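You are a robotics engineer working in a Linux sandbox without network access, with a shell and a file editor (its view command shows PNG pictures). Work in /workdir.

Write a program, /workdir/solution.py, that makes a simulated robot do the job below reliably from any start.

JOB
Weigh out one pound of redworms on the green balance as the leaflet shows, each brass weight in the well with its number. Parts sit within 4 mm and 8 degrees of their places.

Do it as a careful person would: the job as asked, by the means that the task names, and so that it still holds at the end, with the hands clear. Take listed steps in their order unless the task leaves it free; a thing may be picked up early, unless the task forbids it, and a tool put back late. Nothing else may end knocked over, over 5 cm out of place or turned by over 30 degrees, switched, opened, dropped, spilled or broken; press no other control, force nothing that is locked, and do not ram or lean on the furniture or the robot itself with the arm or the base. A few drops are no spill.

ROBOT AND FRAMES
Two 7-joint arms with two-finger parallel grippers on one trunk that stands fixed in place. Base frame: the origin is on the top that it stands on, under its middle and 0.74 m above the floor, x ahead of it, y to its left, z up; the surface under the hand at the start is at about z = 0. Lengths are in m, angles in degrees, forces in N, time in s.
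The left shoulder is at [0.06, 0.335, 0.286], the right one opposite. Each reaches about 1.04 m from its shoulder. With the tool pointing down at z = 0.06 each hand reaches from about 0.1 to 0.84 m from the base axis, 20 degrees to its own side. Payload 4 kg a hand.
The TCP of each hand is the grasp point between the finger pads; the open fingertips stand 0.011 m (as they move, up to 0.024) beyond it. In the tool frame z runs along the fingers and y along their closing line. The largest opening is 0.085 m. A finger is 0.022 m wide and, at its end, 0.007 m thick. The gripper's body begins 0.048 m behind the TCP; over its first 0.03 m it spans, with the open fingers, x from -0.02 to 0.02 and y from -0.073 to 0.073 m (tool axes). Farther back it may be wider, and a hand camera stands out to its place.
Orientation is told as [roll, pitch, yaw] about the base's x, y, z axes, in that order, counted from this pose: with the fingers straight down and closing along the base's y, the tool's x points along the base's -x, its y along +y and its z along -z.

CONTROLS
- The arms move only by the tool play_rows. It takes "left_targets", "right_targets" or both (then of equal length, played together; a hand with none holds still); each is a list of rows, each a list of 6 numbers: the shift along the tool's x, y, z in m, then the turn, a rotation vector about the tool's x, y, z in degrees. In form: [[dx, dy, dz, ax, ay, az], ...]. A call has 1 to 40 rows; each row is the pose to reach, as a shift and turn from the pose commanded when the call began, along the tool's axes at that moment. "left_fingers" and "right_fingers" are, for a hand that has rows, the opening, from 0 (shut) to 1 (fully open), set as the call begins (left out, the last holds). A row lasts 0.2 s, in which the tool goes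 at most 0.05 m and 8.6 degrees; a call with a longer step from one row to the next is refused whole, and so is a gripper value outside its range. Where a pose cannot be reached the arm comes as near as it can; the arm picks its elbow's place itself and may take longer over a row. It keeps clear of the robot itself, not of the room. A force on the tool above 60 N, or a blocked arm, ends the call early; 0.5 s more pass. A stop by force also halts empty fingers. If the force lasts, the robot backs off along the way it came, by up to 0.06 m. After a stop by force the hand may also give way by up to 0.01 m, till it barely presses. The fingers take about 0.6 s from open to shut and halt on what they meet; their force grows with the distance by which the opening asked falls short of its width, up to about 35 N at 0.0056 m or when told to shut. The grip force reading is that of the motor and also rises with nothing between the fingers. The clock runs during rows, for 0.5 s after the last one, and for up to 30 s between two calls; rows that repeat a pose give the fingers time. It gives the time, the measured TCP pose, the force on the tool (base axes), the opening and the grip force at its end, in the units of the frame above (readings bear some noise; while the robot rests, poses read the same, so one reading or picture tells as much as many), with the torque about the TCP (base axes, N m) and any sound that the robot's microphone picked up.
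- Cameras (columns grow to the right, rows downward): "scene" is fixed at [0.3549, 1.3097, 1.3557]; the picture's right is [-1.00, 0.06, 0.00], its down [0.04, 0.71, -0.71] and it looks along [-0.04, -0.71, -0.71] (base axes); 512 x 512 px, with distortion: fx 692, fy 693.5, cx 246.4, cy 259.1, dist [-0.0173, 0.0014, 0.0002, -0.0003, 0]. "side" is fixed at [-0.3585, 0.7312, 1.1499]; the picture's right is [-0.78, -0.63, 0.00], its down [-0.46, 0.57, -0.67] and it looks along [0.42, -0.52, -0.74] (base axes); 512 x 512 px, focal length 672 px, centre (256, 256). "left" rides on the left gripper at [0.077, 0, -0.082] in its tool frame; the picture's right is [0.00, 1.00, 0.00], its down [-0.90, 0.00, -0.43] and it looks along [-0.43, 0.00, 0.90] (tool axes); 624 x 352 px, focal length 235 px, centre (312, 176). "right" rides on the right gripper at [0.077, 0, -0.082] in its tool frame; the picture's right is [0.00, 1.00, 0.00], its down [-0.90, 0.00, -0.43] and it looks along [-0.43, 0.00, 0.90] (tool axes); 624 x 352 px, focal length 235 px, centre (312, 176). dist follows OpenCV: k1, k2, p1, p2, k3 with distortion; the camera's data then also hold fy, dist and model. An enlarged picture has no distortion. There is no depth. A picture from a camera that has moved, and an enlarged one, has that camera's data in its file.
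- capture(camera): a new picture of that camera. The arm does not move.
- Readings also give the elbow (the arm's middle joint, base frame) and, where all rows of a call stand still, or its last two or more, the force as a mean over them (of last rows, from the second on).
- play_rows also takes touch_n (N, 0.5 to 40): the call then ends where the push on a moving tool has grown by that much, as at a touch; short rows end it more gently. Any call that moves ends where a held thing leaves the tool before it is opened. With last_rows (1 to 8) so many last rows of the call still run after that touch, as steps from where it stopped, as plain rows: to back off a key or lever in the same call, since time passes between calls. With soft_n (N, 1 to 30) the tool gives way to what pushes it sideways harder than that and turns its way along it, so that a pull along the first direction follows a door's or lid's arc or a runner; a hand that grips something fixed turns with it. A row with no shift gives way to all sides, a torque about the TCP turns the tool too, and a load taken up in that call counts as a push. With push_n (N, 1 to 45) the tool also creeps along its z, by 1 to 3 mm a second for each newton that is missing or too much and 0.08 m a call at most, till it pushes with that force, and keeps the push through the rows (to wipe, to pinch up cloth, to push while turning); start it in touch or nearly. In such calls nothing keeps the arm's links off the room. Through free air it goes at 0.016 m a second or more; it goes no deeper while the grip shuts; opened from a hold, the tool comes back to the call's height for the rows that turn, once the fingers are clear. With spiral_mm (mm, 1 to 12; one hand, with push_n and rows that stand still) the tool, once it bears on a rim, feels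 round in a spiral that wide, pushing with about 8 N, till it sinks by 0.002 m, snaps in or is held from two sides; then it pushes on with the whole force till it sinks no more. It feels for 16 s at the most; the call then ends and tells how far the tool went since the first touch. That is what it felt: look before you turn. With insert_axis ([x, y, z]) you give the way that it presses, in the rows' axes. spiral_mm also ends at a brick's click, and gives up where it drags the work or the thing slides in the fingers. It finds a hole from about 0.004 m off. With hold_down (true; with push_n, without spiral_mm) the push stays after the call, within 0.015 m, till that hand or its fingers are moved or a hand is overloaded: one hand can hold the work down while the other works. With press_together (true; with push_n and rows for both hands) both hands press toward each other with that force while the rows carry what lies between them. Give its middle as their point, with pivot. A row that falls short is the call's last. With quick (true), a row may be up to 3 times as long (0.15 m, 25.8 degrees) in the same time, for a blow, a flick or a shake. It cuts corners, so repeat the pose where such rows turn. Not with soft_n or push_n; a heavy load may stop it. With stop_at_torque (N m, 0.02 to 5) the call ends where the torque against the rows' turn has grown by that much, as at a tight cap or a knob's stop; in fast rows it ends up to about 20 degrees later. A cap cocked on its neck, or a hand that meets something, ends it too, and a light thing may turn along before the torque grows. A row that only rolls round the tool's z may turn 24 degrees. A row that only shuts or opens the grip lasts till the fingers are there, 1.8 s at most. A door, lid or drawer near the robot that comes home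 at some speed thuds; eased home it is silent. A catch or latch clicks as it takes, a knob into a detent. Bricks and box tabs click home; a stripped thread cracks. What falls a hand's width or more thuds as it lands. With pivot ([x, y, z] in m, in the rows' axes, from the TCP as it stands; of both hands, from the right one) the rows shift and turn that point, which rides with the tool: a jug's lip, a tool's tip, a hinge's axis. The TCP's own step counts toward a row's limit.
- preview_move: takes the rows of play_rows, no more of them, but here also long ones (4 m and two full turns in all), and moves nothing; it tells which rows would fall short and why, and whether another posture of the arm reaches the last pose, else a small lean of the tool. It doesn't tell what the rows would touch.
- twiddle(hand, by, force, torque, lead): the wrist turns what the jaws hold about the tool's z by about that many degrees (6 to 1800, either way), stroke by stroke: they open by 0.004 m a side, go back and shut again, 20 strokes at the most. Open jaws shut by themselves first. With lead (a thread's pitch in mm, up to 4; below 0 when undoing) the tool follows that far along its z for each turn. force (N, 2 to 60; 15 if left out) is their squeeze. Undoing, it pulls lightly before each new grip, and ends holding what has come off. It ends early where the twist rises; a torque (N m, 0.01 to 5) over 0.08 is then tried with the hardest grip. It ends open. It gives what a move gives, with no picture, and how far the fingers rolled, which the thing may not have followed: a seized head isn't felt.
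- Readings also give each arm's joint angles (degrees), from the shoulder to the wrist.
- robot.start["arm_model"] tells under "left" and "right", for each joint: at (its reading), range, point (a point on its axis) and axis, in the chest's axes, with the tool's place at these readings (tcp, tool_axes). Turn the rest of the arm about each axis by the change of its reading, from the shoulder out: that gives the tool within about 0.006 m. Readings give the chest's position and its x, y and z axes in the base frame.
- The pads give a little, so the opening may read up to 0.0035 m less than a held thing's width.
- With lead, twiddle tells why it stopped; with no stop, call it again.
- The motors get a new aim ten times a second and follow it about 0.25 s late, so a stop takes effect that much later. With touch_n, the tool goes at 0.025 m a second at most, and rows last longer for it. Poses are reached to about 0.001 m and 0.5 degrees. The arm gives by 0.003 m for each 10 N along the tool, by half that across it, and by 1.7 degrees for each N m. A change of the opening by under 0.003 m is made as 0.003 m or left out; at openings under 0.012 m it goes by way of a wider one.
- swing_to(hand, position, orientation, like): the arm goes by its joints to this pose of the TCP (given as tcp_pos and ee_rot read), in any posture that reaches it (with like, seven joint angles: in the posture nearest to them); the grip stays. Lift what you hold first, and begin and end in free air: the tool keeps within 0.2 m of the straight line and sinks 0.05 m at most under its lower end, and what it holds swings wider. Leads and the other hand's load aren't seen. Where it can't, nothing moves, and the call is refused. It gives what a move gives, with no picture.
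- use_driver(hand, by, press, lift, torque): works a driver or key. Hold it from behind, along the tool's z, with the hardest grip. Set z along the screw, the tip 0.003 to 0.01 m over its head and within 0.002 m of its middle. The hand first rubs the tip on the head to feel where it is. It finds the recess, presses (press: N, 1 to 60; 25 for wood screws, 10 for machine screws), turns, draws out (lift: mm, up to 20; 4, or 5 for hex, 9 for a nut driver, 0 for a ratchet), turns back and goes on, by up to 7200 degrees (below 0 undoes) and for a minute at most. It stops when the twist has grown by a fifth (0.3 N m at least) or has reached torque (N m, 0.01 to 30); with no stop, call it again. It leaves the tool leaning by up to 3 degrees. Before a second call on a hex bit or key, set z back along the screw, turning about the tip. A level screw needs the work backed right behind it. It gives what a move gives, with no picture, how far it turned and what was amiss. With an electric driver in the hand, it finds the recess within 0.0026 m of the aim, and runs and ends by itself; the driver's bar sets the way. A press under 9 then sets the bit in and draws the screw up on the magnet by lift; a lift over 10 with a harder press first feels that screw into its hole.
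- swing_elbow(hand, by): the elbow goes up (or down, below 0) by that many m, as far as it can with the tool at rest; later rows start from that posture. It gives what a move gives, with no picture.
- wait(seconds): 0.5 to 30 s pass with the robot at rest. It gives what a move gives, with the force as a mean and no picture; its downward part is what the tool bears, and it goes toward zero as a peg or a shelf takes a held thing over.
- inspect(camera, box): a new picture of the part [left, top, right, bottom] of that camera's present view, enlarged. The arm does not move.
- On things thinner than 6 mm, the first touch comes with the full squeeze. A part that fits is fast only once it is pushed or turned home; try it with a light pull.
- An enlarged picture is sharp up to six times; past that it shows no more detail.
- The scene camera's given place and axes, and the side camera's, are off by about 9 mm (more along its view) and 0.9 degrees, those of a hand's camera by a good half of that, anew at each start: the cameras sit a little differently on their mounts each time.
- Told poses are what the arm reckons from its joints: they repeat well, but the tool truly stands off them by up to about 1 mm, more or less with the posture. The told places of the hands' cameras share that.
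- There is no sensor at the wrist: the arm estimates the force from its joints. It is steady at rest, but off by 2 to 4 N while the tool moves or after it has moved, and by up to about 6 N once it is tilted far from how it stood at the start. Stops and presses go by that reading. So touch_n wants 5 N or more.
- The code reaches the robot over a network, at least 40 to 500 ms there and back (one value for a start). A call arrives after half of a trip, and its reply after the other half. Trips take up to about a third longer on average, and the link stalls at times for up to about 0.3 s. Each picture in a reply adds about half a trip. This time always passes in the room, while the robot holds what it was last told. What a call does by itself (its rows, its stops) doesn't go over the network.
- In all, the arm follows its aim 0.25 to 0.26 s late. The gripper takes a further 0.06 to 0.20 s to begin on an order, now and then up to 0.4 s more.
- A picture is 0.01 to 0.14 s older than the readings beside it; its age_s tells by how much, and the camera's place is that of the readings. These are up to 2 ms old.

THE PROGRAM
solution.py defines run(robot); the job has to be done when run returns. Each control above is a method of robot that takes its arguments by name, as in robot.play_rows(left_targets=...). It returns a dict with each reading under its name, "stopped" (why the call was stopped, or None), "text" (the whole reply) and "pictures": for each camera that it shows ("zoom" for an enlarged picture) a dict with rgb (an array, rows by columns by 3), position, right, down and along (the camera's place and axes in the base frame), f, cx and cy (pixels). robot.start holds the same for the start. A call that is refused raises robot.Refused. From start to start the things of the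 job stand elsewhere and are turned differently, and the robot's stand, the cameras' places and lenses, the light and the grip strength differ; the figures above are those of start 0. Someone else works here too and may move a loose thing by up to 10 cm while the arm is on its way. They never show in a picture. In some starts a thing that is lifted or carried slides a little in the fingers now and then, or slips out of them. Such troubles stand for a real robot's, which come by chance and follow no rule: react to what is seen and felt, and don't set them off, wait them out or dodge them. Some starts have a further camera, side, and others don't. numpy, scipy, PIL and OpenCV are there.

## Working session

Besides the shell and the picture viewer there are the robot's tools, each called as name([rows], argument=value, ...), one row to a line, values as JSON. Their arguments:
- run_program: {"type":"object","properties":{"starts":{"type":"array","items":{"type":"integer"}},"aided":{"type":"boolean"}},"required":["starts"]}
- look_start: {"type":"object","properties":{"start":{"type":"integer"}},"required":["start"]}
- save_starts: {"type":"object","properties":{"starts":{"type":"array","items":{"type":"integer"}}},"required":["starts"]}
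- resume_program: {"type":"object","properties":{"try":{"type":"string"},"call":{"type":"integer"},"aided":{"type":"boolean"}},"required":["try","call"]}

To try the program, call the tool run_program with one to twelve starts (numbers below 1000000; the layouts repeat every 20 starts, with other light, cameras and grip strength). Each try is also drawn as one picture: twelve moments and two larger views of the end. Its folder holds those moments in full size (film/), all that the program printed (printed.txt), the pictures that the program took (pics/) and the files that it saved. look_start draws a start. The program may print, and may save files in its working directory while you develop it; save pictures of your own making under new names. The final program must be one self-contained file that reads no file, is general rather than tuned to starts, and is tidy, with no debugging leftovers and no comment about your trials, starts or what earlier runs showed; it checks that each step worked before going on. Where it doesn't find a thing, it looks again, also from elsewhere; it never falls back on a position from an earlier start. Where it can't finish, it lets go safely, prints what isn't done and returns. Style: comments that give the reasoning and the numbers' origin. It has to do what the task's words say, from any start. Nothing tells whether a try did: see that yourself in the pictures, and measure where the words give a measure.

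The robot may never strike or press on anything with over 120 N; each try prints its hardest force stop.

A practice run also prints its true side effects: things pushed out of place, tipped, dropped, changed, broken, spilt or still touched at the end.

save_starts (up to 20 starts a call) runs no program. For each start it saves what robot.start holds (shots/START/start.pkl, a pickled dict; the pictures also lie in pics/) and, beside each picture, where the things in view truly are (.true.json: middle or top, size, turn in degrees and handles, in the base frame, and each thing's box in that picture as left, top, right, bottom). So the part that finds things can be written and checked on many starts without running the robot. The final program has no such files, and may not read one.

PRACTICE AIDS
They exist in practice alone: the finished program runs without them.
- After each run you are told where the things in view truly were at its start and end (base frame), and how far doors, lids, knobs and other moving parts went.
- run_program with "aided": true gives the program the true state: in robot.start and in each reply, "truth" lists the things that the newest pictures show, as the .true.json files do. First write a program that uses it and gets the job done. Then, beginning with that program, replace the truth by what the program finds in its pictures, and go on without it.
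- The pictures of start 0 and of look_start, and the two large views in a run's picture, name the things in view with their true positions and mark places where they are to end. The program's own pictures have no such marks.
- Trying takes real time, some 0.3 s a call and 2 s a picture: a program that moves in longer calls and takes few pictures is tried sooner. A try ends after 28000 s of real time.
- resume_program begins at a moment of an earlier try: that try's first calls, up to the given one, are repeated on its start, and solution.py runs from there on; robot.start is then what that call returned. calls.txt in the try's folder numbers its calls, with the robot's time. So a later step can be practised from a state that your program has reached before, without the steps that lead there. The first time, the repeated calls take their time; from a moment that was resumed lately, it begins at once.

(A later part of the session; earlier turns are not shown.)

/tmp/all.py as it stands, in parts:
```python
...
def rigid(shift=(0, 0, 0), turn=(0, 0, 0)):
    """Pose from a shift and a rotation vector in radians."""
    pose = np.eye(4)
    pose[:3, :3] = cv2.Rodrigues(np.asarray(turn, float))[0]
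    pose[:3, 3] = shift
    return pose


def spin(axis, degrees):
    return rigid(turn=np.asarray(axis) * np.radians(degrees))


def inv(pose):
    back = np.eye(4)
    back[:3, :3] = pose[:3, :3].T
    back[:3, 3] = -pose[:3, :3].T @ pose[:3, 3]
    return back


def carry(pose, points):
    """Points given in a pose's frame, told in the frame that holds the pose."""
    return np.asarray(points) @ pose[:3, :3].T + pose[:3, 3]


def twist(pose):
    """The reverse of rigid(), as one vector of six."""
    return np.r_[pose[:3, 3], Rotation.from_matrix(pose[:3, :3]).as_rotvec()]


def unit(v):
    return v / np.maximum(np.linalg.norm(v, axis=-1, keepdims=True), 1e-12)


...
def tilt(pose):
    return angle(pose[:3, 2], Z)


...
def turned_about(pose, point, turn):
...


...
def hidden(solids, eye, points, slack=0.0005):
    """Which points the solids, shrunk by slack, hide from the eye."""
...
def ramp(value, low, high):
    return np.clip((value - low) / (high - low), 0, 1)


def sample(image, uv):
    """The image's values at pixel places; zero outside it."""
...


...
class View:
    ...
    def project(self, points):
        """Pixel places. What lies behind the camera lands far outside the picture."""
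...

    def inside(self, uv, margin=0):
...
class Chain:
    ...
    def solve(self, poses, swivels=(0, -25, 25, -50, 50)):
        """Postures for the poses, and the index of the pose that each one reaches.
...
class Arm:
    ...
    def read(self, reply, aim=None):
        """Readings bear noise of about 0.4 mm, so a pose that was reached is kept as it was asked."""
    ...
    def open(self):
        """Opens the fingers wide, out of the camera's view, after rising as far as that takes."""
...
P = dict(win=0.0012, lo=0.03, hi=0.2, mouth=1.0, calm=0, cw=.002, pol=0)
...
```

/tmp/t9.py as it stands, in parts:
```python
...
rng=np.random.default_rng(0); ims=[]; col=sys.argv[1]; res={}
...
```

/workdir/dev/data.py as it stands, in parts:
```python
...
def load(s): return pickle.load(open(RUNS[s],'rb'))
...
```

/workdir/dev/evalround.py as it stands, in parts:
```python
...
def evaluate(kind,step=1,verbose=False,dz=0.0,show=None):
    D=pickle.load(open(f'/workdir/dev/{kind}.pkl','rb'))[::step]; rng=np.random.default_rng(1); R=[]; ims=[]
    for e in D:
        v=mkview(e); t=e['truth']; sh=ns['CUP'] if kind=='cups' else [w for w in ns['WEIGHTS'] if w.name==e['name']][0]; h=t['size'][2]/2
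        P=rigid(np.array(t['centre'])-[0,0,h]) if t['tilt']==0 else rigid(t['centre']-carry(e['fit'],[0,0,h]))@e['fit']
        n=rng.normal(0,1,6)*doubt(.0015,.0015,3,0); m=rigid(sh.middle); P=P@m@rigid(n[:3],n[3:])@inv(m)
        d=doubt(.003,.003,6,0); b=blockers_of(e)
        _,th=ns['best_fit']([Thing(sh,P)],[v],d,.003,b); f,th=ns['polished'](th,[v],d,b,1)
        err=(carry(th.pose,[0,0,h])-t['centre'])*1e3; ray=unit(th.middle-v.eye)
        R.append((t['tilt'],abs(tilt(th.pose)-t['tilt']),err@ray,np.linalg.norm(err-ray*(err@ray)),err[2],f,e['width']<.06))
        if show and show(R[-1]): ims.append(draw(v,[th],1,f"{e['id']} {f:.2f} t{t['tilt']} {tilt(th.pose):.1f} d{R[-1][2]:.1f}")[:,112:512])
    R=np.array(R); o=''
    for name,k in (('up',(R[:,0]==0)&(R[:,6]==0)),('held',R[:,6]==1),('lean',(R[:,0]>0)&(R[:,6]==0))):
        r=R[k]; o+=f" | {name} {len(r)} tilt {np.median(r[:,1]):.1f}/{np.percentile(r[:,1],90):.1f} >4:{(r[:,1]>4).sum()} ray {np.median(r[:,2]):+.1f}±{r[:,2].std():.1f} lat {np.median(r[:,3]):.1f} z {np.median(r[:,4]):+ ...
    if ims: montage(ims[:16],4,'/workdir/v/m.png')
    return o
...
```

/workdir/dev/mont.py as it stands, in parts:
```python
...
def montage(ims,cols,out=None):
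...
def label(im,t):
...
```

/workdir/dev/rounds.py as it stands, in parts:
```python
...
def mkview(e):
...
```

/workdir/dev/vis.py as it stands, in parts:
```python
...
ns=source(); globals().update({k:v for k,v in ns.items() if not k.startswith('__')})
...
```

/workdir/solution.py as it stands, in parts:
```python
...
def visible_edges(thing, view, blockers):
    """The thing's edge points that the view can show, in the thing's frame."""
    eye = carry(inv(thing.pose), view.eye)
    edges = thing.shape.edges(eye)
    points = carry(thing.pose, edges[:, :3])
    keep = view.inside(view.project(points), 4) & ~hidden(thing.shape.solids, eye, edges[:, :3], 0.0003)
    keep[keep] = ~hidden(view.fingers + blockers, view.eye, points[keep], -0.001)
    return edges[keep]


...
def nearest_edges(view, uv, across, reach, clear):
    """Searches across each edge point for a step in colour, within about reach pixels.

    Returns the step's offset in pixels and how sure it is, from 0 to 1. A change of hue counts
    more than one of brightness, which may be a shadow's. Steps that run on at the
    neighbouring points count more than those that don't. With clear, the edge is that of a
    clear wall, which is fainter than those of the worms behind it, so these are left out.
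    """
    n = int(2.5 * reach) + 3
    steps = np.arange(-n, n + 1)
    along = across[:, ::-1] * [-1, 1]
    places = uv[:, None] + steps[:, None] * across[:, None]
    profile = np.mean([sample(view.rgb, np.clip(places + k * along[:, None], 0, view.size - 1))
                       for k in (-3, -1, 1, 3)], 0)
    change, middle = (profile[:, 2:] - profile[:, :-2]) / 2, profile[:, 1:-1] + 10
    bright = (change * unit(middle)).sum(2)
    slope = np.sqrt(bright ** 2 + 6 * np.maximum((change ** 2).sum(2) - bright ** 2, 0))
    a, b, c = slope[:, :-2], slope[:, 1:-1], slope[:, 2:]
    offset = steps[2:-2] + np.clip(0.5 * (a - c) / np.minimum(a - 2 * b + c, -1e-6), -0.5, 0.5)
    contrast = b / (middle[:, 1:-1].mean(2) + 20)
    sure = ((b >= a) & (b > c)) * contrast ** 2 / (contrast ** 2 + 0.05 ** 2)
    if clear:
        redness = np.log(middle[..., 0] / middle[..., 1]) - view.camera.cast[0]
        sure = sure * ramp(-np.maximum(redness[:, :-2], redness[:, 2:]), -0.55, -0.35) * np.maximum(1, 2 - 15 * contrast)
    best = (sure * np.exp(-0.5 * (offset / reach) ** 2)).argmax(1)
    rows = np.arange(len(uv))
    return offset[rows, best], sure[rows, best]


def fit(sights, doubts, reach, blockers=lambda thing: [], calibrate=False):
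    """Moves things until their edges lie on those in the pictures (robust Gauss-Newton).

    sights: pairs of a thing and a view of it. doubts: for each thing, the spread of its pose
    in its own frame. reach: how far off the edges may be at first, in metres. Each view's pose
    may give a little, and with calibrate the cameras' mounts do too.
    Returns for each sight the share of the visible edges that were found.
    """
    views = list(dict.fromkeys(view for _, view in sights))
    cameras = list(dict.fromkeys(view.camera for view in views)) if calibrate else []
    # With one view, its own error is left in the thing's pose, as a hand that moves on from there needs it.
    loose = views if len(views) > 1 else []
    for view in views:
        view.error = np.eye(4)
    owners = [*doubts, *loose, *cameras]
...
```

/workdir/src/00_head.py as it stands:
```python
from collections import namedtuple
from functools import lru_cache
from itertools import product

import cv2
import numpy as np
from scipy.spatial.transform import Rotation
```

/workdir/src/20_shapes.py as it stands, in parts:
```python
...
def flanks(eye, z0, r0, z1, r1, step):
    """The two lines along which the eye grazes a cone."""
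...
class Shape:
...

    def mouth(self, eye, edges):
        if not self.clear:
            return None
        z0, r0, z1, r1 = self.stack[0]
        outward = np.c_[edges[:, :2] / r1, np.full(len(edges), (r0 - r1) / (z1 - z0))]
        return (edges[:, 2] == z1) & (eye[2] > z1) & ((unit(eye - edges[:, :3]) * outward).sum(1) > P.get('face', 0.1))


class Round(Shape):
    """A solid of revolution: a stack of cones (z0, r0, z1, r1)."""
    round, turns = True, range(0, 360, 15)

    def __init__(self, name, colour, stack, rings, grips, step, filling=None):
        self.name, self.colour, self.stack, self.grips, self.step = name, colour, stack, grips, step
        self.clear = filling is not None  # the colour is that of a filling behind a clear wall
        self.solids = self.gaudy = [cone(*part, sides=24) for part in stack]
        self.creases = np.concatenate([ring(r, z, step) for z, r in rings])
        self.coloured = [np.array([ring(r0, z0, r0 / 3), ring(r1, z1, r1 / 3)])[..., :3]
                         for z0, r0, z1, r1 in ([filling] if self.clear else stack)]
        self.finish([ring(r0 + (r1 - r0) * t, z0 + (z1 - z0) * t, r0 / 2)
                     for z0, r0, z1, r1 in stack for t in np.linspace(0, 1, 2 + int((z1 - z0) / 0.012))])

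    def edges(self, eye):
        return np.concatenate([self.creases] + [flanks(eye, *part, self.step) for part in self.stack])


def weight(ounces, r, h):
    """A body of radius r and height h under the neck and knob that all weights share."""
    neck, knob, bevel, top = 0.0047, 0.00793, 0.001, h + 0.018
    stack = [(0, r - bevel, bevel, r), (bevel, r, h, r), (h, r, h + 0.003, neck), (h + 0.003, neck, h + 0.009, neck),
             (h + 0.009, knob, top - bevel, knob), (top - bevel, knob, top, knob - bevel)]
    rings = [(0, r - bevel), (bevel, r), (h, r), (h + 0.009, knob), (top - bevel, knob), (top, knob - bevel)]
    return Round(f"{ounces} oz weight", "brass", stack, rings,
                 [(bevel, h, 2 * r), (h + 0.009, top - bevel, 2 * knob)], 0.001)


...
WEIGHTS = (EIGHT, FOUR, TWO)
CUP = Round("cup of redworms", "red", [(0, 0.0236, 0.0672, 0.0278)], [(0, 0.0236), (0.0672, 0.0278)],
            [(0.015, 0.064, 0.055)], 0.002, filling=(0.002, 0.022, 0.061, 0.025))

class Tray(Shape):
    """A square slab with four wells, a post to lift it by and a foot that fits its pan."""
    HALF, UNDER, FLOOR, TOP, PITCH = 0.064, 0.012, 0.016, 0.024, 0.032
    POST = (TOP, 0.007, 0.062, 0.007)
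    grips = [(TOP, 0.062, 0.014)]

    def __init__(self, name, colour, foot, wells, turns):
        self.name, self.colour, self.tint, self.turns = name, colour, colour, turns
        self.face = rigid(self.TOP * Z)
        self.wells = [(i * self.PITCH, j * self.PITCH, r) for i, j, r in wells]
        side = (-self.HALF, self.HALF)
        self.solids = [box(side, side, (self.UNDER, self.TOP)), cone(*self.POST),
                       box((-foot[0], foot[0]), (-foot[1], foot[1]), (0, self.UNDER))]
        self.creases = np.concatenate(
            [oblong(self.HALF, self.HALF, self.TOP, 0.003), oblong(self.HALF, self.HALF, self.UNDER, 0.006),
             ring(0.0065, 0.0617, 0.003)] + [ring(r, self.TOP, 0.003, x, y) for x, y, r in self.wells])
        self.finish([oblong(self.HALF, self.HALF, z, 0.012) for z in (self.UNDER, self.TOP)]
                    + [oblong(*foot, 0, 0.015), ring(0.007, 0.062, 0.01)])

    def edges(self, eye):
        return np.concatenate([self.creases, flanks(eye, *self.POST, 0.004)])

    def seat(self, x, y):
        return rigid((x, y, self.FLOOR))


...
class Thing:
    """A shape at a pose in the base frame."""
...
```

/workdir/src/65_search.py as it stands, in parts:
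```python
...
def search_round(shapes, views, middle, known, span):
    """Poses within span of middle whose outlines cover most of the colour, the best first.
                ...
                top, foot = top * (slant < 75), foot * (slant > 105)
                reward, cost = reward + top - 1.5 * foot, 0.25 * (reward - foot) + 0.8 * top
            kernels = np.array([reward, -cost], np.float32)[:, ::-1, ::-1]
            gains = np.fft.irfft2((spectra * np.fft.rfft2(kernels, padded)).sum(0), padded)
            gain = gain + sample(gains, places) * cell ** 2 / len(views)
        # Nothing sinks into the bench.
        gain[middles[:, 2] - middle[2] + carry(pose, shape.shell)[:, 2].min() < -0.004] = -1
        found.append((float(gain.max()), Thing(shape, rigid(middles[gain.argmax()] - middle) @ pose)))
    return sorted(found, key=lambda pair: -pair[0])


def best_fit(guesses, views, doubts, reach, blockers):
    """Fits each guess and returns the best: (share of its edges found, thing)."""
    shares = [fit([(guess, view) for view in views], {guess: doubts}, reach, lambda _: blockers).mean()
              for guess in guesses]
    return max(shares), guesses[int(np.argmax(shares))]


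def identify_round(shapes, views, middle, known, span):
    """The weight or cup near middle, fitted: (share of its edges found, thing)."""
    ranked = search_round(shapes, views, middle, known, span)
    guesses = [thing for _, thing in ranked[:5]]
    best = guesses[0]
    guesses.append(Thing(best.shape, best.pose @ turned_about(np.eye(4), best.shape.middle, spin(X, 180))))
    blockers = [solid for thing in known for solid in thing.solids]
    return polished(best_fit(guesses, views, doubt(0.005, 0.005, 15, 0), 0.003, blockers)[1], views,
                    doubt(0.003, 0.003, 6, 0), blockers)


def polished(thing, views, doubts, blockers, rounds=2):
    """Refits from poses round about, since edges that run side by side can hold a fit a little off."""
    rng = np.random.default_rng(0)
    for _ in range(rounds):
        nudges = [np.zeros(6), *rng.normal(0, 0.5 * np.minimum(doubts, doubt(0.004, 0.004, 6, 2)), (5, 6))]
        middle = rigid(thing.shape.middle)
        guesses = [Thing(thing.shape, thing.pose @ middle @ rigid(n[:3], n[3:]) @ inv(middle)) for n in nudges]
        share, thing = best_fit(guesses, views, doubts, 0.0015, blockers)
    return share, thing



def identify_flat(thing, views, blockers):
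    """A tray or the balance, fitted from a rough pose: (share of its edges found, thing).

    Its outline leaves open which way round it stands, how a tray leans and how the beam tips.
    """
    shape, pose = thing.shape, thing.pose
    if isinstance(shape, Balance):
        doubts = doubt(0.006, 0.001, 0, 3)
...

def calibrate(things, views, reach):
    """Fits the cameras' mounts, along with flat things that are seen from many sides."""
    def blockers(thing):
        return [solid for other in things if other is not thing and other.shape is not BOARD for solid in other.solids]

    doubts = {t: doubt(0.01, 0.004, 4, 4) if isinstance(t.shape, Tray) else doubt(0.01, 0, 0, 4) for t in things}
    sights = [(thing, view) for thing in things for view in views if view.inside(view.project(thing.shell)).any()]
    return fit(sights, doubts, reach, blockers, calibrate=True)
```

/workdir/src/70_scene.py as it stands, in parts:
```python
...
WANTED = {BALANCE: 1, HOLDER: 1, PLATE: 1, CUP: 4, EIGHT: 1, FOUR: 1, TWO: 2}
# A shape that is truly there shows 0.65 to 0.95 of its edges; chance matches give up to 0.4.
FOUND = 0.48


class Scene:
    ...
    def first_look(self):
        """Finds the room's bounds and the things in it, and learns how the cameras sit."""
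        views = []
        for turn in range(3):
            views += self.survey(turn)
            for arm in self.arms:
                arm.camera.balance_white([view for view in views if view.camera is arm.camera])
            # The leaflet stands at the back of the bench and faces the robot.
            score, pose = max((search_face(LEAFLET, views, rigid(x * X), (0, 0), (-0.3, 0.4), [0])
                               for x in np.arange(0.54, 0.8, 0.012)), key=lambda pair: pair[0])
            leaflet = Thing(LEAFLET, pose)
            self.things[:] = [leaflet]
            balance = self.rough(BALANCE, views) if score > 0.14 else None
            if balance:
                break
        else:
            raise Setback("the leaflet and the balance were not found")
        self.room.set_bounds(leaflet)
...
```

```bash
cd /workdir; cat > src/60_fit.py <<'EOF'
# ----------------------------------------------------------------------------
# Fitting a shape's edges to pictures
# ----------------------------------------------------------------------------
# A shape that is truly there shows 0.65 to 0.95 of its edges; chance matches give about 0.4.
FOUND, SURE = 0.5, 0.78


def doubt(across, up, lean, turn, frame=np.eye(4)):
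    """How far a pose may be off: the matrix that takes six unit errors to a twist in the thing's frame.

    across, up: metres along x and y, and along z. lean, turn: degrees about these. across and lean
    may be pairs. The axes are those of frame, which is told in the thing's.
    """
    spans = np.r_[np.broadcast_to(across, 2), up, np.radians(np.r_[np.broadcast_to(lean, 2), turn])] + 1e-5
    r = frame[:3, :3]
    return np.block([[r, np.cross(np.eye(3), frame[:3, 3]) @ r], [0 * r, r]]) * spans


def visible_edges(thing, view, blockers):
    """The thing's edge points that the view can show, in the thing's frame."""
    eye = carry(inv(thing.pose), view.eye)
    edges = thing.shape.edges(eye)
    points = carry(thing.pose, edges[:, :3])
    keep = view.inside(view.project(points), 4) & ~hidden(thing.shape.solids, eye, edges[:, :3], 0.0003)
    keep[keep] = ~hidden(view.fingers + blockers, view.eye, points[keep], -0.001)
    return edges[keep]


def project_edges(view, pose, edges):
    """Each edge point's pixel place, and the direction across the edge there (inward, on a rim)."""
    uv = view.project(carry(pose, edges[:, :3]))
    along = unit(view.project(carry(pose, edges[:, :3] + 1e-4 * edges[:, 3:])) - uv)
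    return uv, along[:, ::-1] * [1, -1]


def nearest_edges(view, thing, edges, reach):
    """Searches across each edge point for a step in colour, within about reach pixels.

    Returns the direction across, the step's offset in pixels and how sure it is, from 0 to 1.
    A change of hue counts more than one of brightness, which may be a shadow's.
    """
    uv, across = project_edges(view, thing.pose, edges)
    # Worms are 2 mm thick; a mean over twice that along the edge blurs them and keeps the cup.
    stride = max(1, round(0.0009 * view.scale(thing.middle))) if thing.shape.clear else 1
    n = int(2.5 * reach) + 2 + stride
    steps = np.arange(-n, n + 1)
    places = uv[:, None] + steps[:, None] * across[:, None]
    along = stride * across[:, None, ::-1] * [-1, 1]
    profile = sample(view.rgb, np.clip([places + k * along for k in (-3, -1, 1, 3)], 0, view.size - 1)).mean(0)
    change, middle = (profile[:, 2:] - profile[:, :-2]) / 2, profile[:, 1:-1] + 10
    bright = (change * unit(middle)).sum(2)
    slope = np.sqrt(bright ** 2 + 6 * np.maximum((change ** 2).sum(2) - bright ** 2, 0))
    a, b, c = slope[:, :-2], slope[:, 1:-1], slope[:, 2:]
    offset = steps[2:-2] + np.clip(0.5 * (a - c) / np.minimum(a - 2 * b + c, -1e-6), -0.5, 0.5)
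    contrast = b / (middle[:, 1:-1].mean(2) + 20)
    sure = ((b >= a) & (b > c)) * contrast ** 2 / (contrast ** 2 + 0.05 ** 2)
    if thing.shape.clear:
        # The outline of a clear wall is fainter than the worms behind it, and not red.
        # Its near rim is where the milky wall ends and the bare, redder worms begin.
        redness = np.log(middle[..., 0] / middle[..., 1]) - view.camera.cast[0]
        outline = ramp(-np.maximum(redness[:, :-2], redness[:, 2:]), -0.55, -0.35) * np.maximum(1, 2 - 15 * contrast)
        rise = cv2.filter2D(redness, -1, np.sign(np.arange(-stride - 1, stride + 2))[None] / (stride + 1),
                            borderType=cv2.BORDER_REPLICATE)
        near_rim = thing.shape.near_rim(carry(inv(thing.pose), view.eye), edges[:, :3])
        sure = sure * np.where(near_rim[:, None], 1.3 * ramp(rise[:, 1:-1], 0.06, 0.25), outline)
    best = (sure * np.exp(-0.5 * (offset / reach) ** 2)).argmax(1)
    rows = np.arange(len(uv))
    return across, offset[rows, best], sure[rows, best]


def fit(sights, doubts, reach, blockers=lambda thing: [], calibrate=False):
    """Moves things until their edges lie on those in the pictures (robust Gauss-Newton).

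    sights: pairs of a thing and a view of it. doubts: a doubt() for each thing. reach: how far off
    the edges may be at first, in metres. Each view's pose may give a little, and with calibrate
    the cameras' mounts do too. Returns the share of the visible edges that were found.
    """
    views = list(dict.fromkeys(view for _, view in sights))
    cameras = list(dict.fromkeys(view.camera for view in views)) if calibrate else []
    # With one view, its own error is left in the thing's pose, as a hand that moves on from there needs it.
    loose = views if len(views) > 1 else []
    for view in views:
        view.error = np.eye(4)
    owners = [*doubts, *loose, *cameras]
    slot = {owner: np.arange(6 * i, 6 * i + 6) for i, owner in enumerate(owners)}
    to_units = block_diag(*(np.linalg.inv(doubts[o] if o in doubts else np.diag(o.DOUBT)) for o in owners))
    stiffness = to_units.T @ to_units
    first = {thing: thing.pose for thing in doubts}
    for stage, share in enumerate((1, 1, 0.7, 0.5, 0.35, 0.25, 0.15, 0.1, 0, 0)):
        if stage in (0, 7):
            edges = [visible_edges(thing, view, blockers(thing)) for thing, view in sights]
        moved = np.concatenate([twist(inv(first[o]) @ o.pose if o in doubts else o.error) for o in owners])
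        matrix, pull, found = stiffness.copy(), -stiffness @ moved, []
        for (thing, view), points in zip(sights, edges):
            if len(points) < 6:
                continue
            scale = view.scale(thing.middle)
            # In the end edges are held to 0.25 mm, the shapes' own accuracy, or to a pixel.
            close = max(1.0, 0.00025 * scale)
            width = max(close, share * reach * scale)
            across, offset, sure = nearest_edges(view, thing, points, width)
            found += list(ramp(sure, 0.1, 0.5) * np.exp(-0.5 * (offset / close) ** 2))
            # How each offset changes with a twist of the thing, and with one of the camera.
            local = inv(view.pose) @ thing.pose
            seen = carry(local, points[:, :3])
            rate = np.c_[across, -(across * seen[:, :2]).sum(1) / seen[:, 2]] * view.f / seen[:, 2:]
            own = rate @ local[:3, :3]
            blocks = [(thing, np.c_[own, np.cross(points[:, :3], own)])]
            blocks += [(o, -np.c_[rate, np.cross(seen, rate)]) for o in (view, view.camera) if o in slot]
            index = np.concatenate([slot[o] for o, _ in blocks])
            jac = np.concatenate([block for _, block in blocks], 1)
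            # Neighbouring points share their errors, so a sight counts as 60 points at the most.
            weight = sure / (1 + (offset / width) ** 2) ** 2 / (0.4 * width) ** 2 * min(1, 60 / len(points))
            matrix[np.ix_(index, index)] += jac.T @ (jac * weight[:, None])
            pull[index] += jac.T @ (weight * offset)
        step = np.linalg.solve(matrix, pull)
        for owner in owners:
            change = rigid(*step[slot[owner]].reshape(2, 3))
            if owner in doubts:
                owner.pose = owner.pose @ change
            else:
                owner.error = owner.error @ change
    return sum(found) / max(len(found), 20)  # a handful of points proves nothing


def best_fit(guesses, views, doubts, reach, blockers):
    """Fits each guess and returns the best: (share of its edges found, thing)."""
    shares = [fit([(guess, view) for view in views], {guess: doubts}, reach, lambda _: blockers) for guess in guesses]
    return max(shares), guesses[int(np.argmax(shares))]


def refined(thing, views, doubts, blockers):
    """The best fit about the thing's pose: (share of its edges found, thing).

    Reflections and edges that run side by side can hold a fit in a wrong place, so it is begun
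    from several poses; one that ends far from the expected pose must fit that much better.
    """
    def attempt(pose, errors, slack, reach):
        start = Thing(thing.shape, pose @ rigid(*(doubts @ errors).reshape(2, 3)))
        share, fitted = best_fit([start], views, slack * doubts, reach, blockers)
        surprise = np.linalg.solve(doubts, twist(inv(thing.pose) @ fitted.pose))
        return share - 0.04 * np.log1p(surprise @ surprise / 2), share, fitted

    tries = [attempt(thing.pose, np.zeros(6), *how) for how in ((0.2, 0.001), (1, 0.003))]
    if max(share for _, share, _ in tries) < SURE:
        leans = [(0, 0, 0, r * np.cos(a + r), r * np.sin(a + r), 0) for r in (1.2, 2.4) for a in np.arange(6) * np.pi / 3]
        tries += [attempt(thing.pose, errors, 1, 0.003) for errors in [*leans, *(1.5 * np.eye(3, 6)), *(-1.5 * np.eye(3, 6))]]
    best = max(tries, key=itemgetter(0))
    nudges = np.random.default_rng(0).normal(0, 0.4, (3, 6))
    return max([best] + [attempt(best[2].pose, errors, 0.7, 0.0015) for errors in nudges], key=itemgetter(0))[1:]


EOF
python - <<'EOF'
p='/workdir/src/00_head.py'; s=open(p).read()
s=s.replace("from itertools import product\n","from itertools import product\nfrom operator import itemgetter\n").replace("from scipy.spatial","from scipy.linalg import block_diag\nfrom scipy.spatial")
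open(p,'w').write(s)
p='/workdir/src/20_shapes.py'; s=open(p).read()
a=s.index("\n    def mouth("); b=s.index("\n\nclass Round")
s=s[:a]+s[b:]
s=s.replace('''for part in self.stack])

''','''for part in self.stack])

    def near_rim(self, eye, points):
        """Which points lie on the top rim, where the eye sees the wall's outside below it."""
        z0, r0, z1, r1 = self.stack[-1]
        outward = np.c_[points[:, :2] / r1, np.full(len(points), (r0 - r1) / (z1 - z0))]
        return (points[:, 2] == z1) & (eye[2] > z1) & ((unit(eye - points) * outward).sum(1) > 0.1)

''',1)
open(p,'w').write(s)
p='/workdir/src/65_search.py'; s=open(p).read()
a=s.index("def best_fit("); b=s.index("def calibrate(")
s=s[:a]+'''def identify_round(shapes, views, middle, known, span):
    """The weight or cup near middle, fitted: (share of its edges found, thing)."""
    ranked = [thing for _, thing in search_round(shapes, views, middle, known, span)]
    # Outlines alone tell little of which end is the top, so the best is also tried the other way round.
    best = ranked[0]
    guesses = ranked[:6] + [Thing(best.shape, best.pose @ turned_about(np.eye(4), best.shape.middle, spin(X, 180)))]
    blockers = [solid for thing in known for solid in thing.solids]
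    _, best = best_fit(guesses, views, doubt(0.005, 0.005, 15, 0), 0.003, blockers)
    return refined(best, views, doubt(0.003, 0.003, 7, 0, rigid(best.shape.middle)), blockers)


def identify_flat(thing, views, blockers):
    """A tray or the balance, fitted from a rough pose: (share of its edges found, thing).

    Its outline leaves open which way round it stands, how a tray leans and how the beam tips.
    """
    shape, pose = thing.shape, thing.pose
    if isinstance(shape, Balance):
        doubts = doubt(0.006, 0.001, 0, 3)
        guesses = [Thing(s, pose @ spin(Z, turn)) for s in (BALANCE, *TIPPED) for turn in (0, 180)]
    else:
        doubts = doubt(0.006, 0.006, 5, 3)
        leans = [np.eye(4)] + [spin(Z, a) @ spin(Y, 9) @ spin(Z, -a) for a in range(0, 360, 60)]
        guesses = [Thing(shape, pose @ shape.face @ lean @ inv(shape.face)) for lean in leans]
        pose = best_fit(guesses, views, doubts, 0.006, blockers)[1].pose
        guesses = [Thing(shape, pose @ spin(Z, turn)) for turn in range(0, 360, 90 * len(shape.turns))]
    return refined(best_fit(guesses, views, doubts, 0.004, blockers)[1], views, doubts / 2, blockers)


'''+s[b:]
s=s.replace("key=lambda pair: -pair[0])","key=itemgetter(0), reverse=True)")
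open(p,'w').write(s)
p='/workdir/src/70_scene.py'; s=open(p).read()
s=s.replace("# A shape that is truly there shows 0.65 to 0.95 of its edges; chance matches give up to 0.4.\nFOUND = 0.48\n","").replace("key=lambda pair: pair[0]","key=itemgetter(0)")
open(p,'w').write(s)
p='/workdir/dev/evalround.py'; s=open(p).read()
s=s.replace("n=rng.normal(0,1,6)*doubt(.0015,.0015,3,0); m=rigid(sh.middle); P=P@m@rigid(n[:3],n[3:])@inv(m)","m=rigid(sh.middle); n=doubt(.001,.001,2,0,m)@rng.normal(0,1,6); P=P@rigid(n[:3],n[3:])")
s=s.replace("d=doubt(.003,.003,6,0)","d=doubt(.002,.002,4,0,m)").replace("_,th=ns['best_fit']([Thing(sh,P)],[v],d,.003,b); f,th=ns['polished'](th,[v],d,b,1)","f,th=ns['refined'](Thing(sh,P),[v],d,b)")
open(p,'w').write(s)
EOF
export OMP_NUM_THREADS=1; (python dev/evalround.py cups 1; python /tmp/t9.py red) > /tmp/a.out 2>&1 & (python dev/evalround.py weights 1 ) >/tmp/b.out 2>&1; wait; cat /tmp/a.out /tmp/b.out
```

```text
 | up 156 tilt 0.4/1.6 >4:2 ray -0.2±1.0 lat 1.0 z +0.0 f 0.82/0.70 | held 81 tilt 0.6/4.5 >4:11 ray +0.7±1.2 lat 1.1 z -0.6 f 0.71/0.52 | lean 42 tilt 0.6/7.3 >4:10 ray +0.2±2.0 lat 1.0 z -0.3 f 0.76/0.54
 0 |  f0.79 d-1.6  0.3  0.1 t  0+0.2 |  f0.79 d-0.2  0.1  0.2 t 14-0.3 |  f0.79 d-1.6 -0.5  0.2 t  0+0.4 |  f0.79 d-1.3  1.2  0.2 t  0+0.1 8
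14 |  f0.81 d 1.1 -0.0  0.0 t  0+0.1 |  f0.85 d 0.9  0.4  0.1 t  0+0.1 |  f0.83 d 1.0  0.4  0.2 t  0+0.1 |  f0.80 d 1.1 -0.1  0.4 t  0+0.2 6
10 |  f0.87 d 0.9  0.7  0.6 t  0+0.1 |  f0.74 d 1.1 -0.4 -0.4 t 18-0.7 |  f0.80 d 1.0  0.5 -2.3 t 87-0.3 |  f0.83 d 1.2  0.4  0.3 t  0+0.2 8
11 |  f0.76 d-0.2 -2.1 -1.9 t 87-0.8 |  f0.79 d 0.6 -1.3 -0.0 t  0+0.1 |  f0.88 d 1.0 -1.4 -0.4 t  0+0.2 |  f0.86 d 0.6  0.3 -0.2 t  0+0.2 11
12 |  f0.89 d 0.4 -0.7  1.0 t 16+0.2 |  f0.80 d 0.7  0.0  0.4 t 14-0.0 |  f0.82 d 0.2 -0.6  0.5 t  0+0.2 |  f0.80 d 1.0  0.2  0.3 t  0+0.1 5
16 |  f0.81 d-0.1  0.3  0.1 t  0+0.2 |  f0.88 d-0.0  1.3  0.8 t  0+0.1 |  f0.48 d 1.4 -0.7 -0.6 t 87-5.6 |  f0.80 d-0.4  0.5  0.2 t  0+0.3 7
17 |  f0.78 d 0.2 -0.7 -0.4 t  0+0.3 |  f0.76 d-0.1  0.5  0.3 t  0+0.2 |  f0.80 d 0.1 -0.1  0.2 t  0+0.3 |  f0.82 d 0.5  0.6  0.5 t  0+0.1 7
18 |  f0.85 d-1.0 -0.0  0.0 t  0+0.5 |  f0.79 d 1.3  0.8  0.8 t 16+0.4 |  f0.84 d 0.2  0.5  0.4 t  0+0.2 |  f0.82 d 0.1  0.2  0.1 t  0+0.1 9
 3 |  f0.82 d-0.1 -0.0 -0.2 t  0+0.0 |  f0.79 d 0.2  0.1 -0.7 t 13+0.0 |  f0.81 d-0.2 -0.4 -0.2 t  0+0.2 |  f0.81 d-0.5 -0.1 -0.1 t  0+0.2 8
 4 |  f0.87 d-0.7  0.8  0.4 t  0+0.1 |  f0.39 d-2.5  1.2 -0.5 t 87-13.5 |  f0.85 d-1.6  1.1  0.2 t  0+0.1 |  f0.78 d-0.4  0.9 -0.2 t 12+0.4 9
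 6 |  f0.83 d 0.3  0.5  0.0 t  0+0.6 |  f0.82 d 0.3  0.4  0.5 t  0+0.2 |  f0.82 d-0.2 -0.2  0.1 t  0+0.3 |  f0.51 d-0.8  1.3 -0.7 t 87+1.0 6
 9 |  f0.80 d 1.4 -0.5 -0.1 t  0+0.2 |  f0.76 d 1.8 -0.7  0.4 t 16+0.2 |  f0.80 d 1.7  0.4  0.1 t  0+0.2 |  f0.78 d 1.1 -0.4 -0.1 t  0+0.1 7
8
 | up 168 tilt 0.8/2.4 >4:3 ray +0.3±1.3 lat 0.7 z -0.3 f 0.81/0.75 | held 58 tilt 1.0/2.3 >4:1 ray -0.5±1.2 lat 0.9 z +0.8 f 0.79/0.73 | lean 16 tilt 0.5/4.8 >4:2 ray -0.4±0.8 lat 0.7 z +0.3 f 0.83/0.34
```

View /workdir/v/a.png

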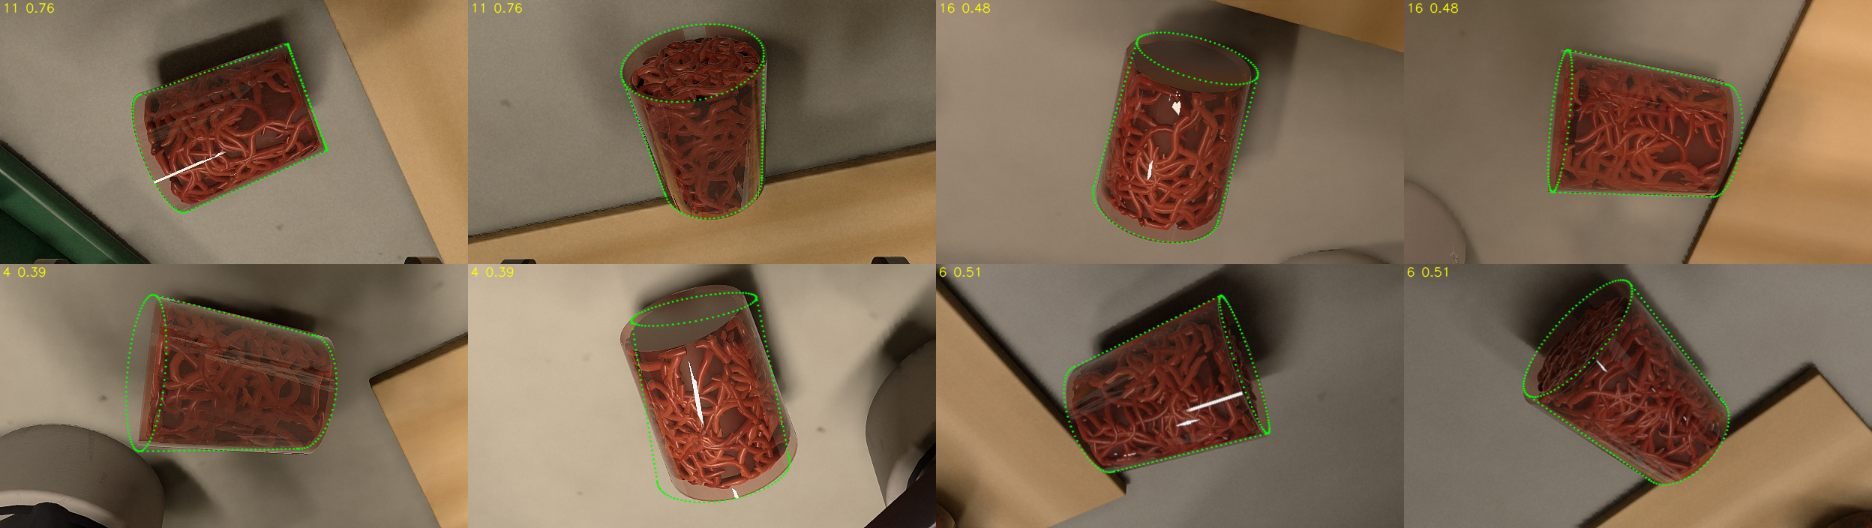

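```bash
cd /workdir; cat > /tmp/c5.py <<'EOF'
import sys; sys.path.insert(0,'/workdir/dev')
from rounds import *
D=[e for e in pickle.load(open('/workdir/dev/cups.pkl','rb')) if e['truth']['tilt']>60 and e['id'][:5] in('old4:','old16','old6:')]
ims=[]
for e in D:
    im=e['pic']['rgb'][20:340,150:480].astype(np.float32)
    ims.append(label(cv2.resize((255*(im[:,:,::-1]/255)**.7).astype(np.uint8),None,fx=1.7,fy=1.7,interpolation=cv2.INTER_CUBIC),e['id']))
montage(ims,3,'/workdir/v/m.png')
EOF
python /tmp/c5.py
```

```text
(no output)
```

View /workdir/v/m.png

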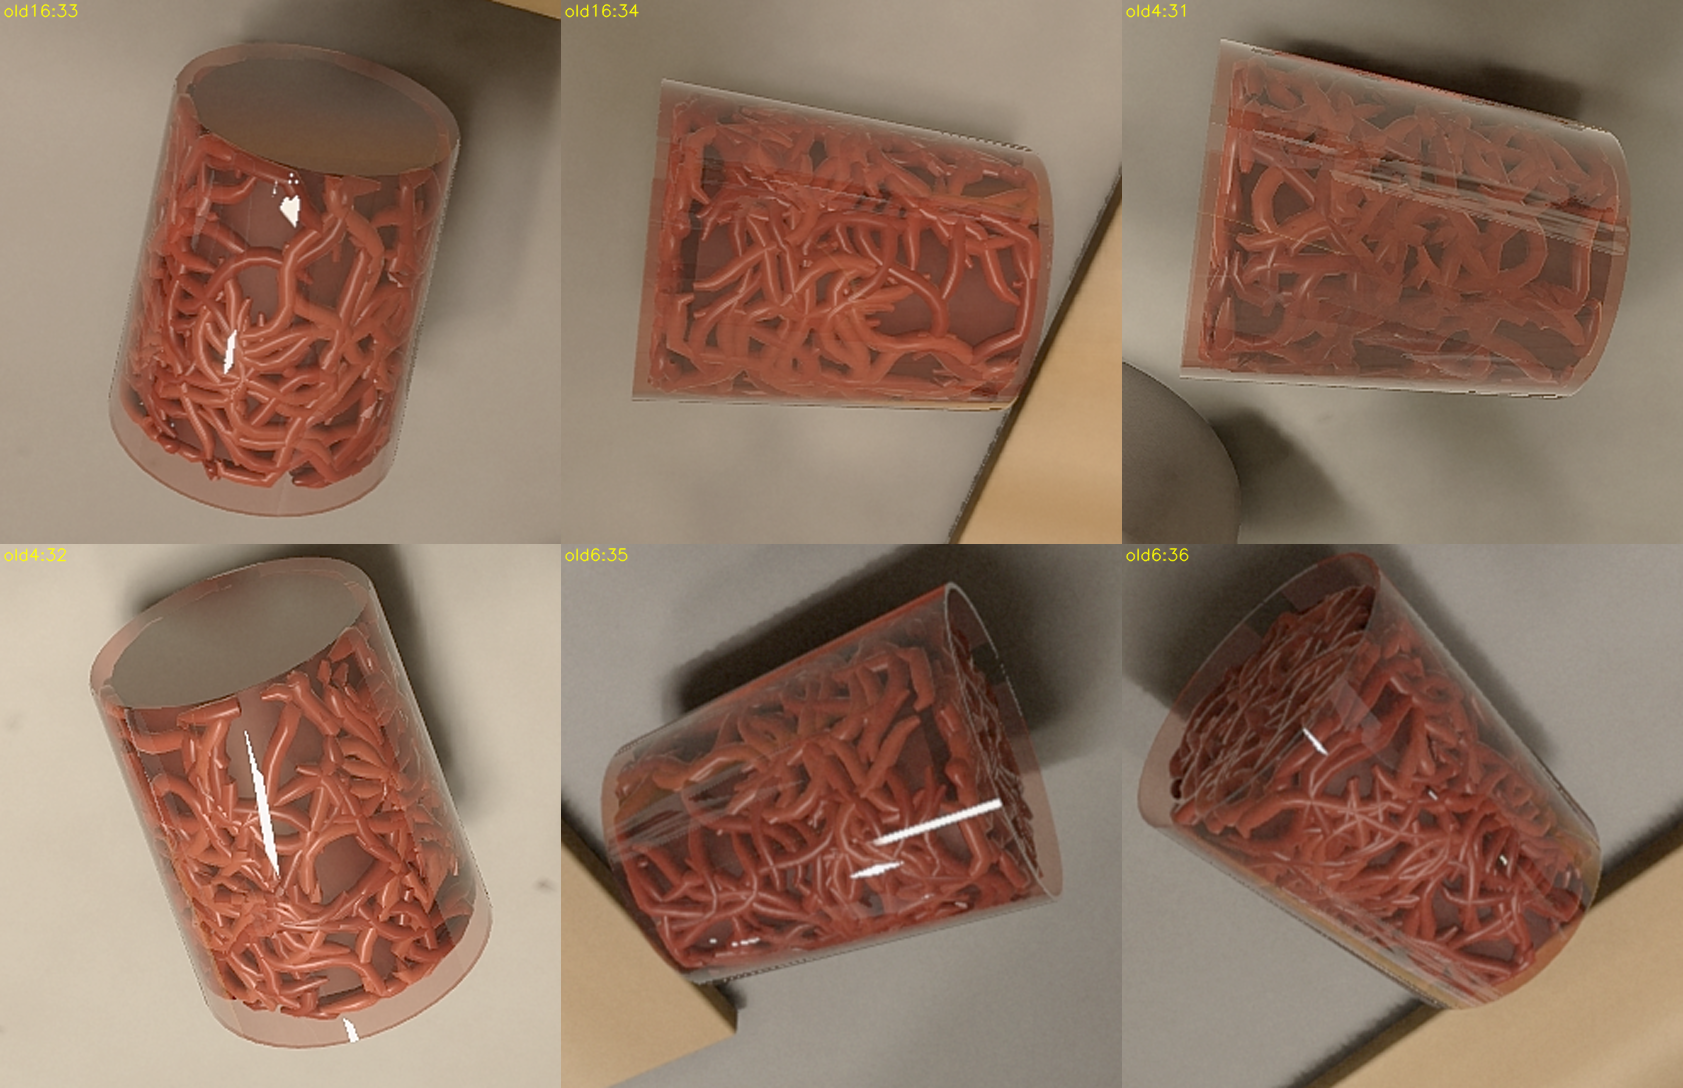

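```bash
cd /workdir; python - <<'EOF'
p='/workdir/src/20_shapes.py'; s=open(p).read()
a=s.index("    def near_rim("); b=s.index("\n\ndef weight(")
s=s[:a].rstrip()+"\n"+s[b:]
s=s.replace('''    def __init__(self, name, colour, stack, rings, grips, step, filling=None):
        self.name, self.colour, self.stack, self.grips, self.step = name, colour, stack, grips, step
        self.clear = filling is not None  # the colour is that of a filling behind a clear wall
''','''    def __init__(self, name, colour, stack, rings, grips, step, coloured=None):
        self.name, self.colour, self.stack, self.grips, self.step = name, colour, stack, grips, step
''').replace("for z0, r0, z1, r1 in ([filling] if self.clear else stack)]","for z0, r0, z1, r1 in coloured or stack]")
a=s.index('CUP = Round('); b=s.index("\n\nclass Tray")
s=s[:a]+'''

class Cup(Round):
    """An open cup with a clear wall, full of worms."""
    clear = True
    FOOT, RIM, HEIGHT = 0.0236, 0.0278, 0.0672

    def __init__(self):
        super().__init__("cup of redworms", "red", [(0, self.FOOT, self.HEIGHT, self.RIM)],
                         [(0, self.FOOT), (self.HEIGHT, self.RIM)], [(0.015, 0.064, 0.055)], 0.002,
                         coloured=[(0.002, 0.022, 0.061, 0.025)])

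    def facing(self, eye, points):
        """How squarely the eye sees the wall's outside at these points; below 0 it is turned away."""
        outward = np.c_[unit(points[:, :2]), np.full(len(points), (self.FOOT - self.RIM) / self.HEIGHT)]
        return (unit(eye - points) * outward).sum(1)

    def edges(self, eye):
        """Within the outline only the near rim shows, and only where the wall is seen aslant and looks milky."""
        z, facing = self.creases[:, 2], self.facing(eye, self.creases[:, :3])
        unseen = np.where(z > 0, (eye[2] > z) & (facing > P['sq']), (eye[2] < z) & (facing > 0))
        return np.r_[self.creases[~unseen], flanks(eye, *self.stack[0], self.step)]

    def near_rim(self, eye, points):
        return (points[:, 2] == self.HEIGHT) & (eye[2] > self.HEIGHT) & (self.facing(eye, points) > 0.1)


CUP = Cup()
P = dict(sq=.75, o0=.35, o1=.55, i0=.55, i1=.8, faint=2)
'''+s[b:]
open(p,'w').write(s)
p='/workdir/src/60_fit.py'; s=open(p).read()
s=s.replace('''    """Each edge point's pixel place, and the direction across the edge there (inward, on a rim)."""
''','''    """Each edge point's pixel place, and the direction across the edge there, toward the thing's axis."""
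''').replace('''    return uv, along[:, ::-1] * [1, -1]
''','''    across, inward = along[:, ::-1] * [1, -1], view.project(carry(pose, edges[:, :3] * Z)) - uv
    return uv, across * np.where((across * inward).sum(1, keepdims=True) < 0, -1, 1)
''')
s=s.replace("outline = ramp(-np.maximum(redness[:, :-2], redness[:, 2:]), -0.55, -0.35) * np.maximum(1, 2 - 15 * contrast)",
"outline = ramp(-redness[:, :-2], -P['o1'], -P['o0']) * ramp(-redness[:, 2:], -P['i1'], -P['i0']) * np.maximum(1, P['faint'] - 15 * contrast)")
open(p,'w').write(s)
EOF
cat > /tmp/c6.py <<'EOF'
import sys; sys.path.insert(0,'/workdir/dev')
from evalround import *
D=[e for e in pickle.load(open('/workdir/dev/cups.pkl','rb')) if e['truth']['tilt']>60]
G={}
for e in D: G.setdefault(e['group'],[]).append(e)
base=dict(ns['P'])
for a in sys.argv[1:]:
    ns['P'].update(base); ns['P'].update(eval(f'dict({a})')); o=''; rng=np.random.default_rng(0)
    for k,es in G.items():
        o+=f' | {k[0]}:'
        for rep in range(2):
            f,th=identify_round((CUP,),[mkview(e) for e in es],np.array(k[1])+rng.uniform(-.008,.008,3),[],.03)
            o+=f' {f:.2f} {tilt(th.pose):.0f}'
    print(a,o,flush=True)
    if 'full' in ns['P']: print('    ',evaluate('cups',2),flush=True)
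EOF
export OMP_NUM_THREADS=1; python /tmp/c6.py "full=1" "i0=.35,i1=.55" "i0=.45,i1=.65" > /tmp/a.out 2>&1 & python /tmp/c6.py "i0=2,i1=3,o0=.25,o1=.45,full=1" "faint=1" "sq=.6,o0=.25,o1=.45" >/tmp/b.out 2>&1; wait; cat /tmp/a.out /tmp/b.out
```

```text
full=1  | 10: 0.79 86 0.81 86 | 11: 0.77 86 0.77 87 | 16: 0.82 87 0.81 87 | 4: 0.77 86 0.76 86 | 6: 0.71 87 0.71 87
      | up 79 tilt 0.3/2.1 >4:2 ray -0.1±1.1 lat 1.0 z +0.0 f 0.83/0.71 | held 40 tilt 0.6/3.4 >4:4 ray +0.6±1.1 lat 1.2 z -0.7 f 0.73/0.53 | lean 21 tilt 1.1/8.9 >4:6 ray +1.3±1.6 lat 1.2 z -1.2 f 0.74/0.52
i0=.35,i1=.55  | 10: 0.79 86 0.81 86 | 11: 0.76 86 0.76 86 | 16: 0.83 87 0.84 87 | 4: 0.74 86 0.76 86 | 6: 0.71 87 0.70 86
      | up 79 tilt 0.3/1.6 >4:4 ray -0.3±1.0 lat 1.0 z +0.1 f 0.82/0.70 | held 40 tilt 0.5/4.1 >4:5 ray +0.6±1.2 lat 1.2 z -0.4 f 0.73/0.52 | lean 21 tilt 1.1/8.9 >4:8 ray +0.9±1.2 lat 1.1 z -1.0 f 0.73/0.54
i0=.45,i1=.65  | 10: 0.78 86 0.80 86 | 11: 0.76 86 0.75 86 | 16: 0.81 87 0.83 87 | 4: 0.75 86 0.78 86 | 6: 0.71 87 0.71 87
      | up 79 tilt 0.3/1.9 >4:1 ray -0.2±1.0 lat 1.0 z +0.0 f 0.83/0.73 | held 40 tilt 0.5/3.9 >4:4 ray +0.6±1.1 lat 1.1 z -0.4 f 0.72/0.52 | lean 21 tilt 1.2/8.7 >4:7 ray +0.6±1.7 lat 1.1 z -0.4 f 0.74/0.52
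i0=2,i1=3,o0=.25,o1=.45,full=1  | 10: 0.79 86 0.81 86 | 11: 0.75 87 0.76 87 | 16: 0.82 87 0.84 87 | 4: 0.75 86 0.76 86 | 6: 0.70 87 0.70 87
      | up 79 tilt 0.4/2.1 >4:1 ray +0.1±1.1 lat 1.0 z -0.0 f 0.82/0.72 | held 40 tilt 0.4/4.0 >4:4 ray +0.7±1.0 lat 1.2 z -0.8 f 0.69/0.49 | lean 21 tilt 1.0/8.9 >4:6 ray +1.0±1.3 lat 1.0 z -1.2 f 0.72/0.51
faint=1  | 10: 0.79 86 0.81 86 | 11: 0.77 87 0.76 87 | 16: 0.83 87 0.83 87 | 4: 0.74 86 0.75 86 | 6: 0.71 87 0.72 87
      | up 79 tilt 0.3/2.1 >4:2 ray -0.1±1.1 lat 1.1 z -0.0 f 0.82/0.72 | held 40 tilt 0.6/4.3 >4:5 ray +0.6±1.1 lat 1.2 z -0.6 f 0.71/0.50 | lean 21 tilt 1.2/8.7 >4:6 ray +1.4±1.4 lat 0.9 z -1.4 f 0.74/0.54
sq=.6,o0=.25,o1=.45  | 10: 0.79 86 0.80 86 | 11: 0.78 86 0.77 86 | 16: 0.82 87 0.84 87 | 4: 0.75 86 0.76 86 | 6: 0.70 86 0.70 86
      | up 79 tilt 0.4/1.9 >4:1 ray +0.1±1.0 lat 1.0 z -0.0 f 0.82/0.74 | held 40 tilt 0.5/3.6 >4:4 ray +0.9±1.1 lat 1.3 z -0.8 f 0.70/0.49 | lean 21 tilt 1.0/7.4 >4:6 ray +2.0±1.7 lat 1.1 z -1.3 f 0.74/0.52
```

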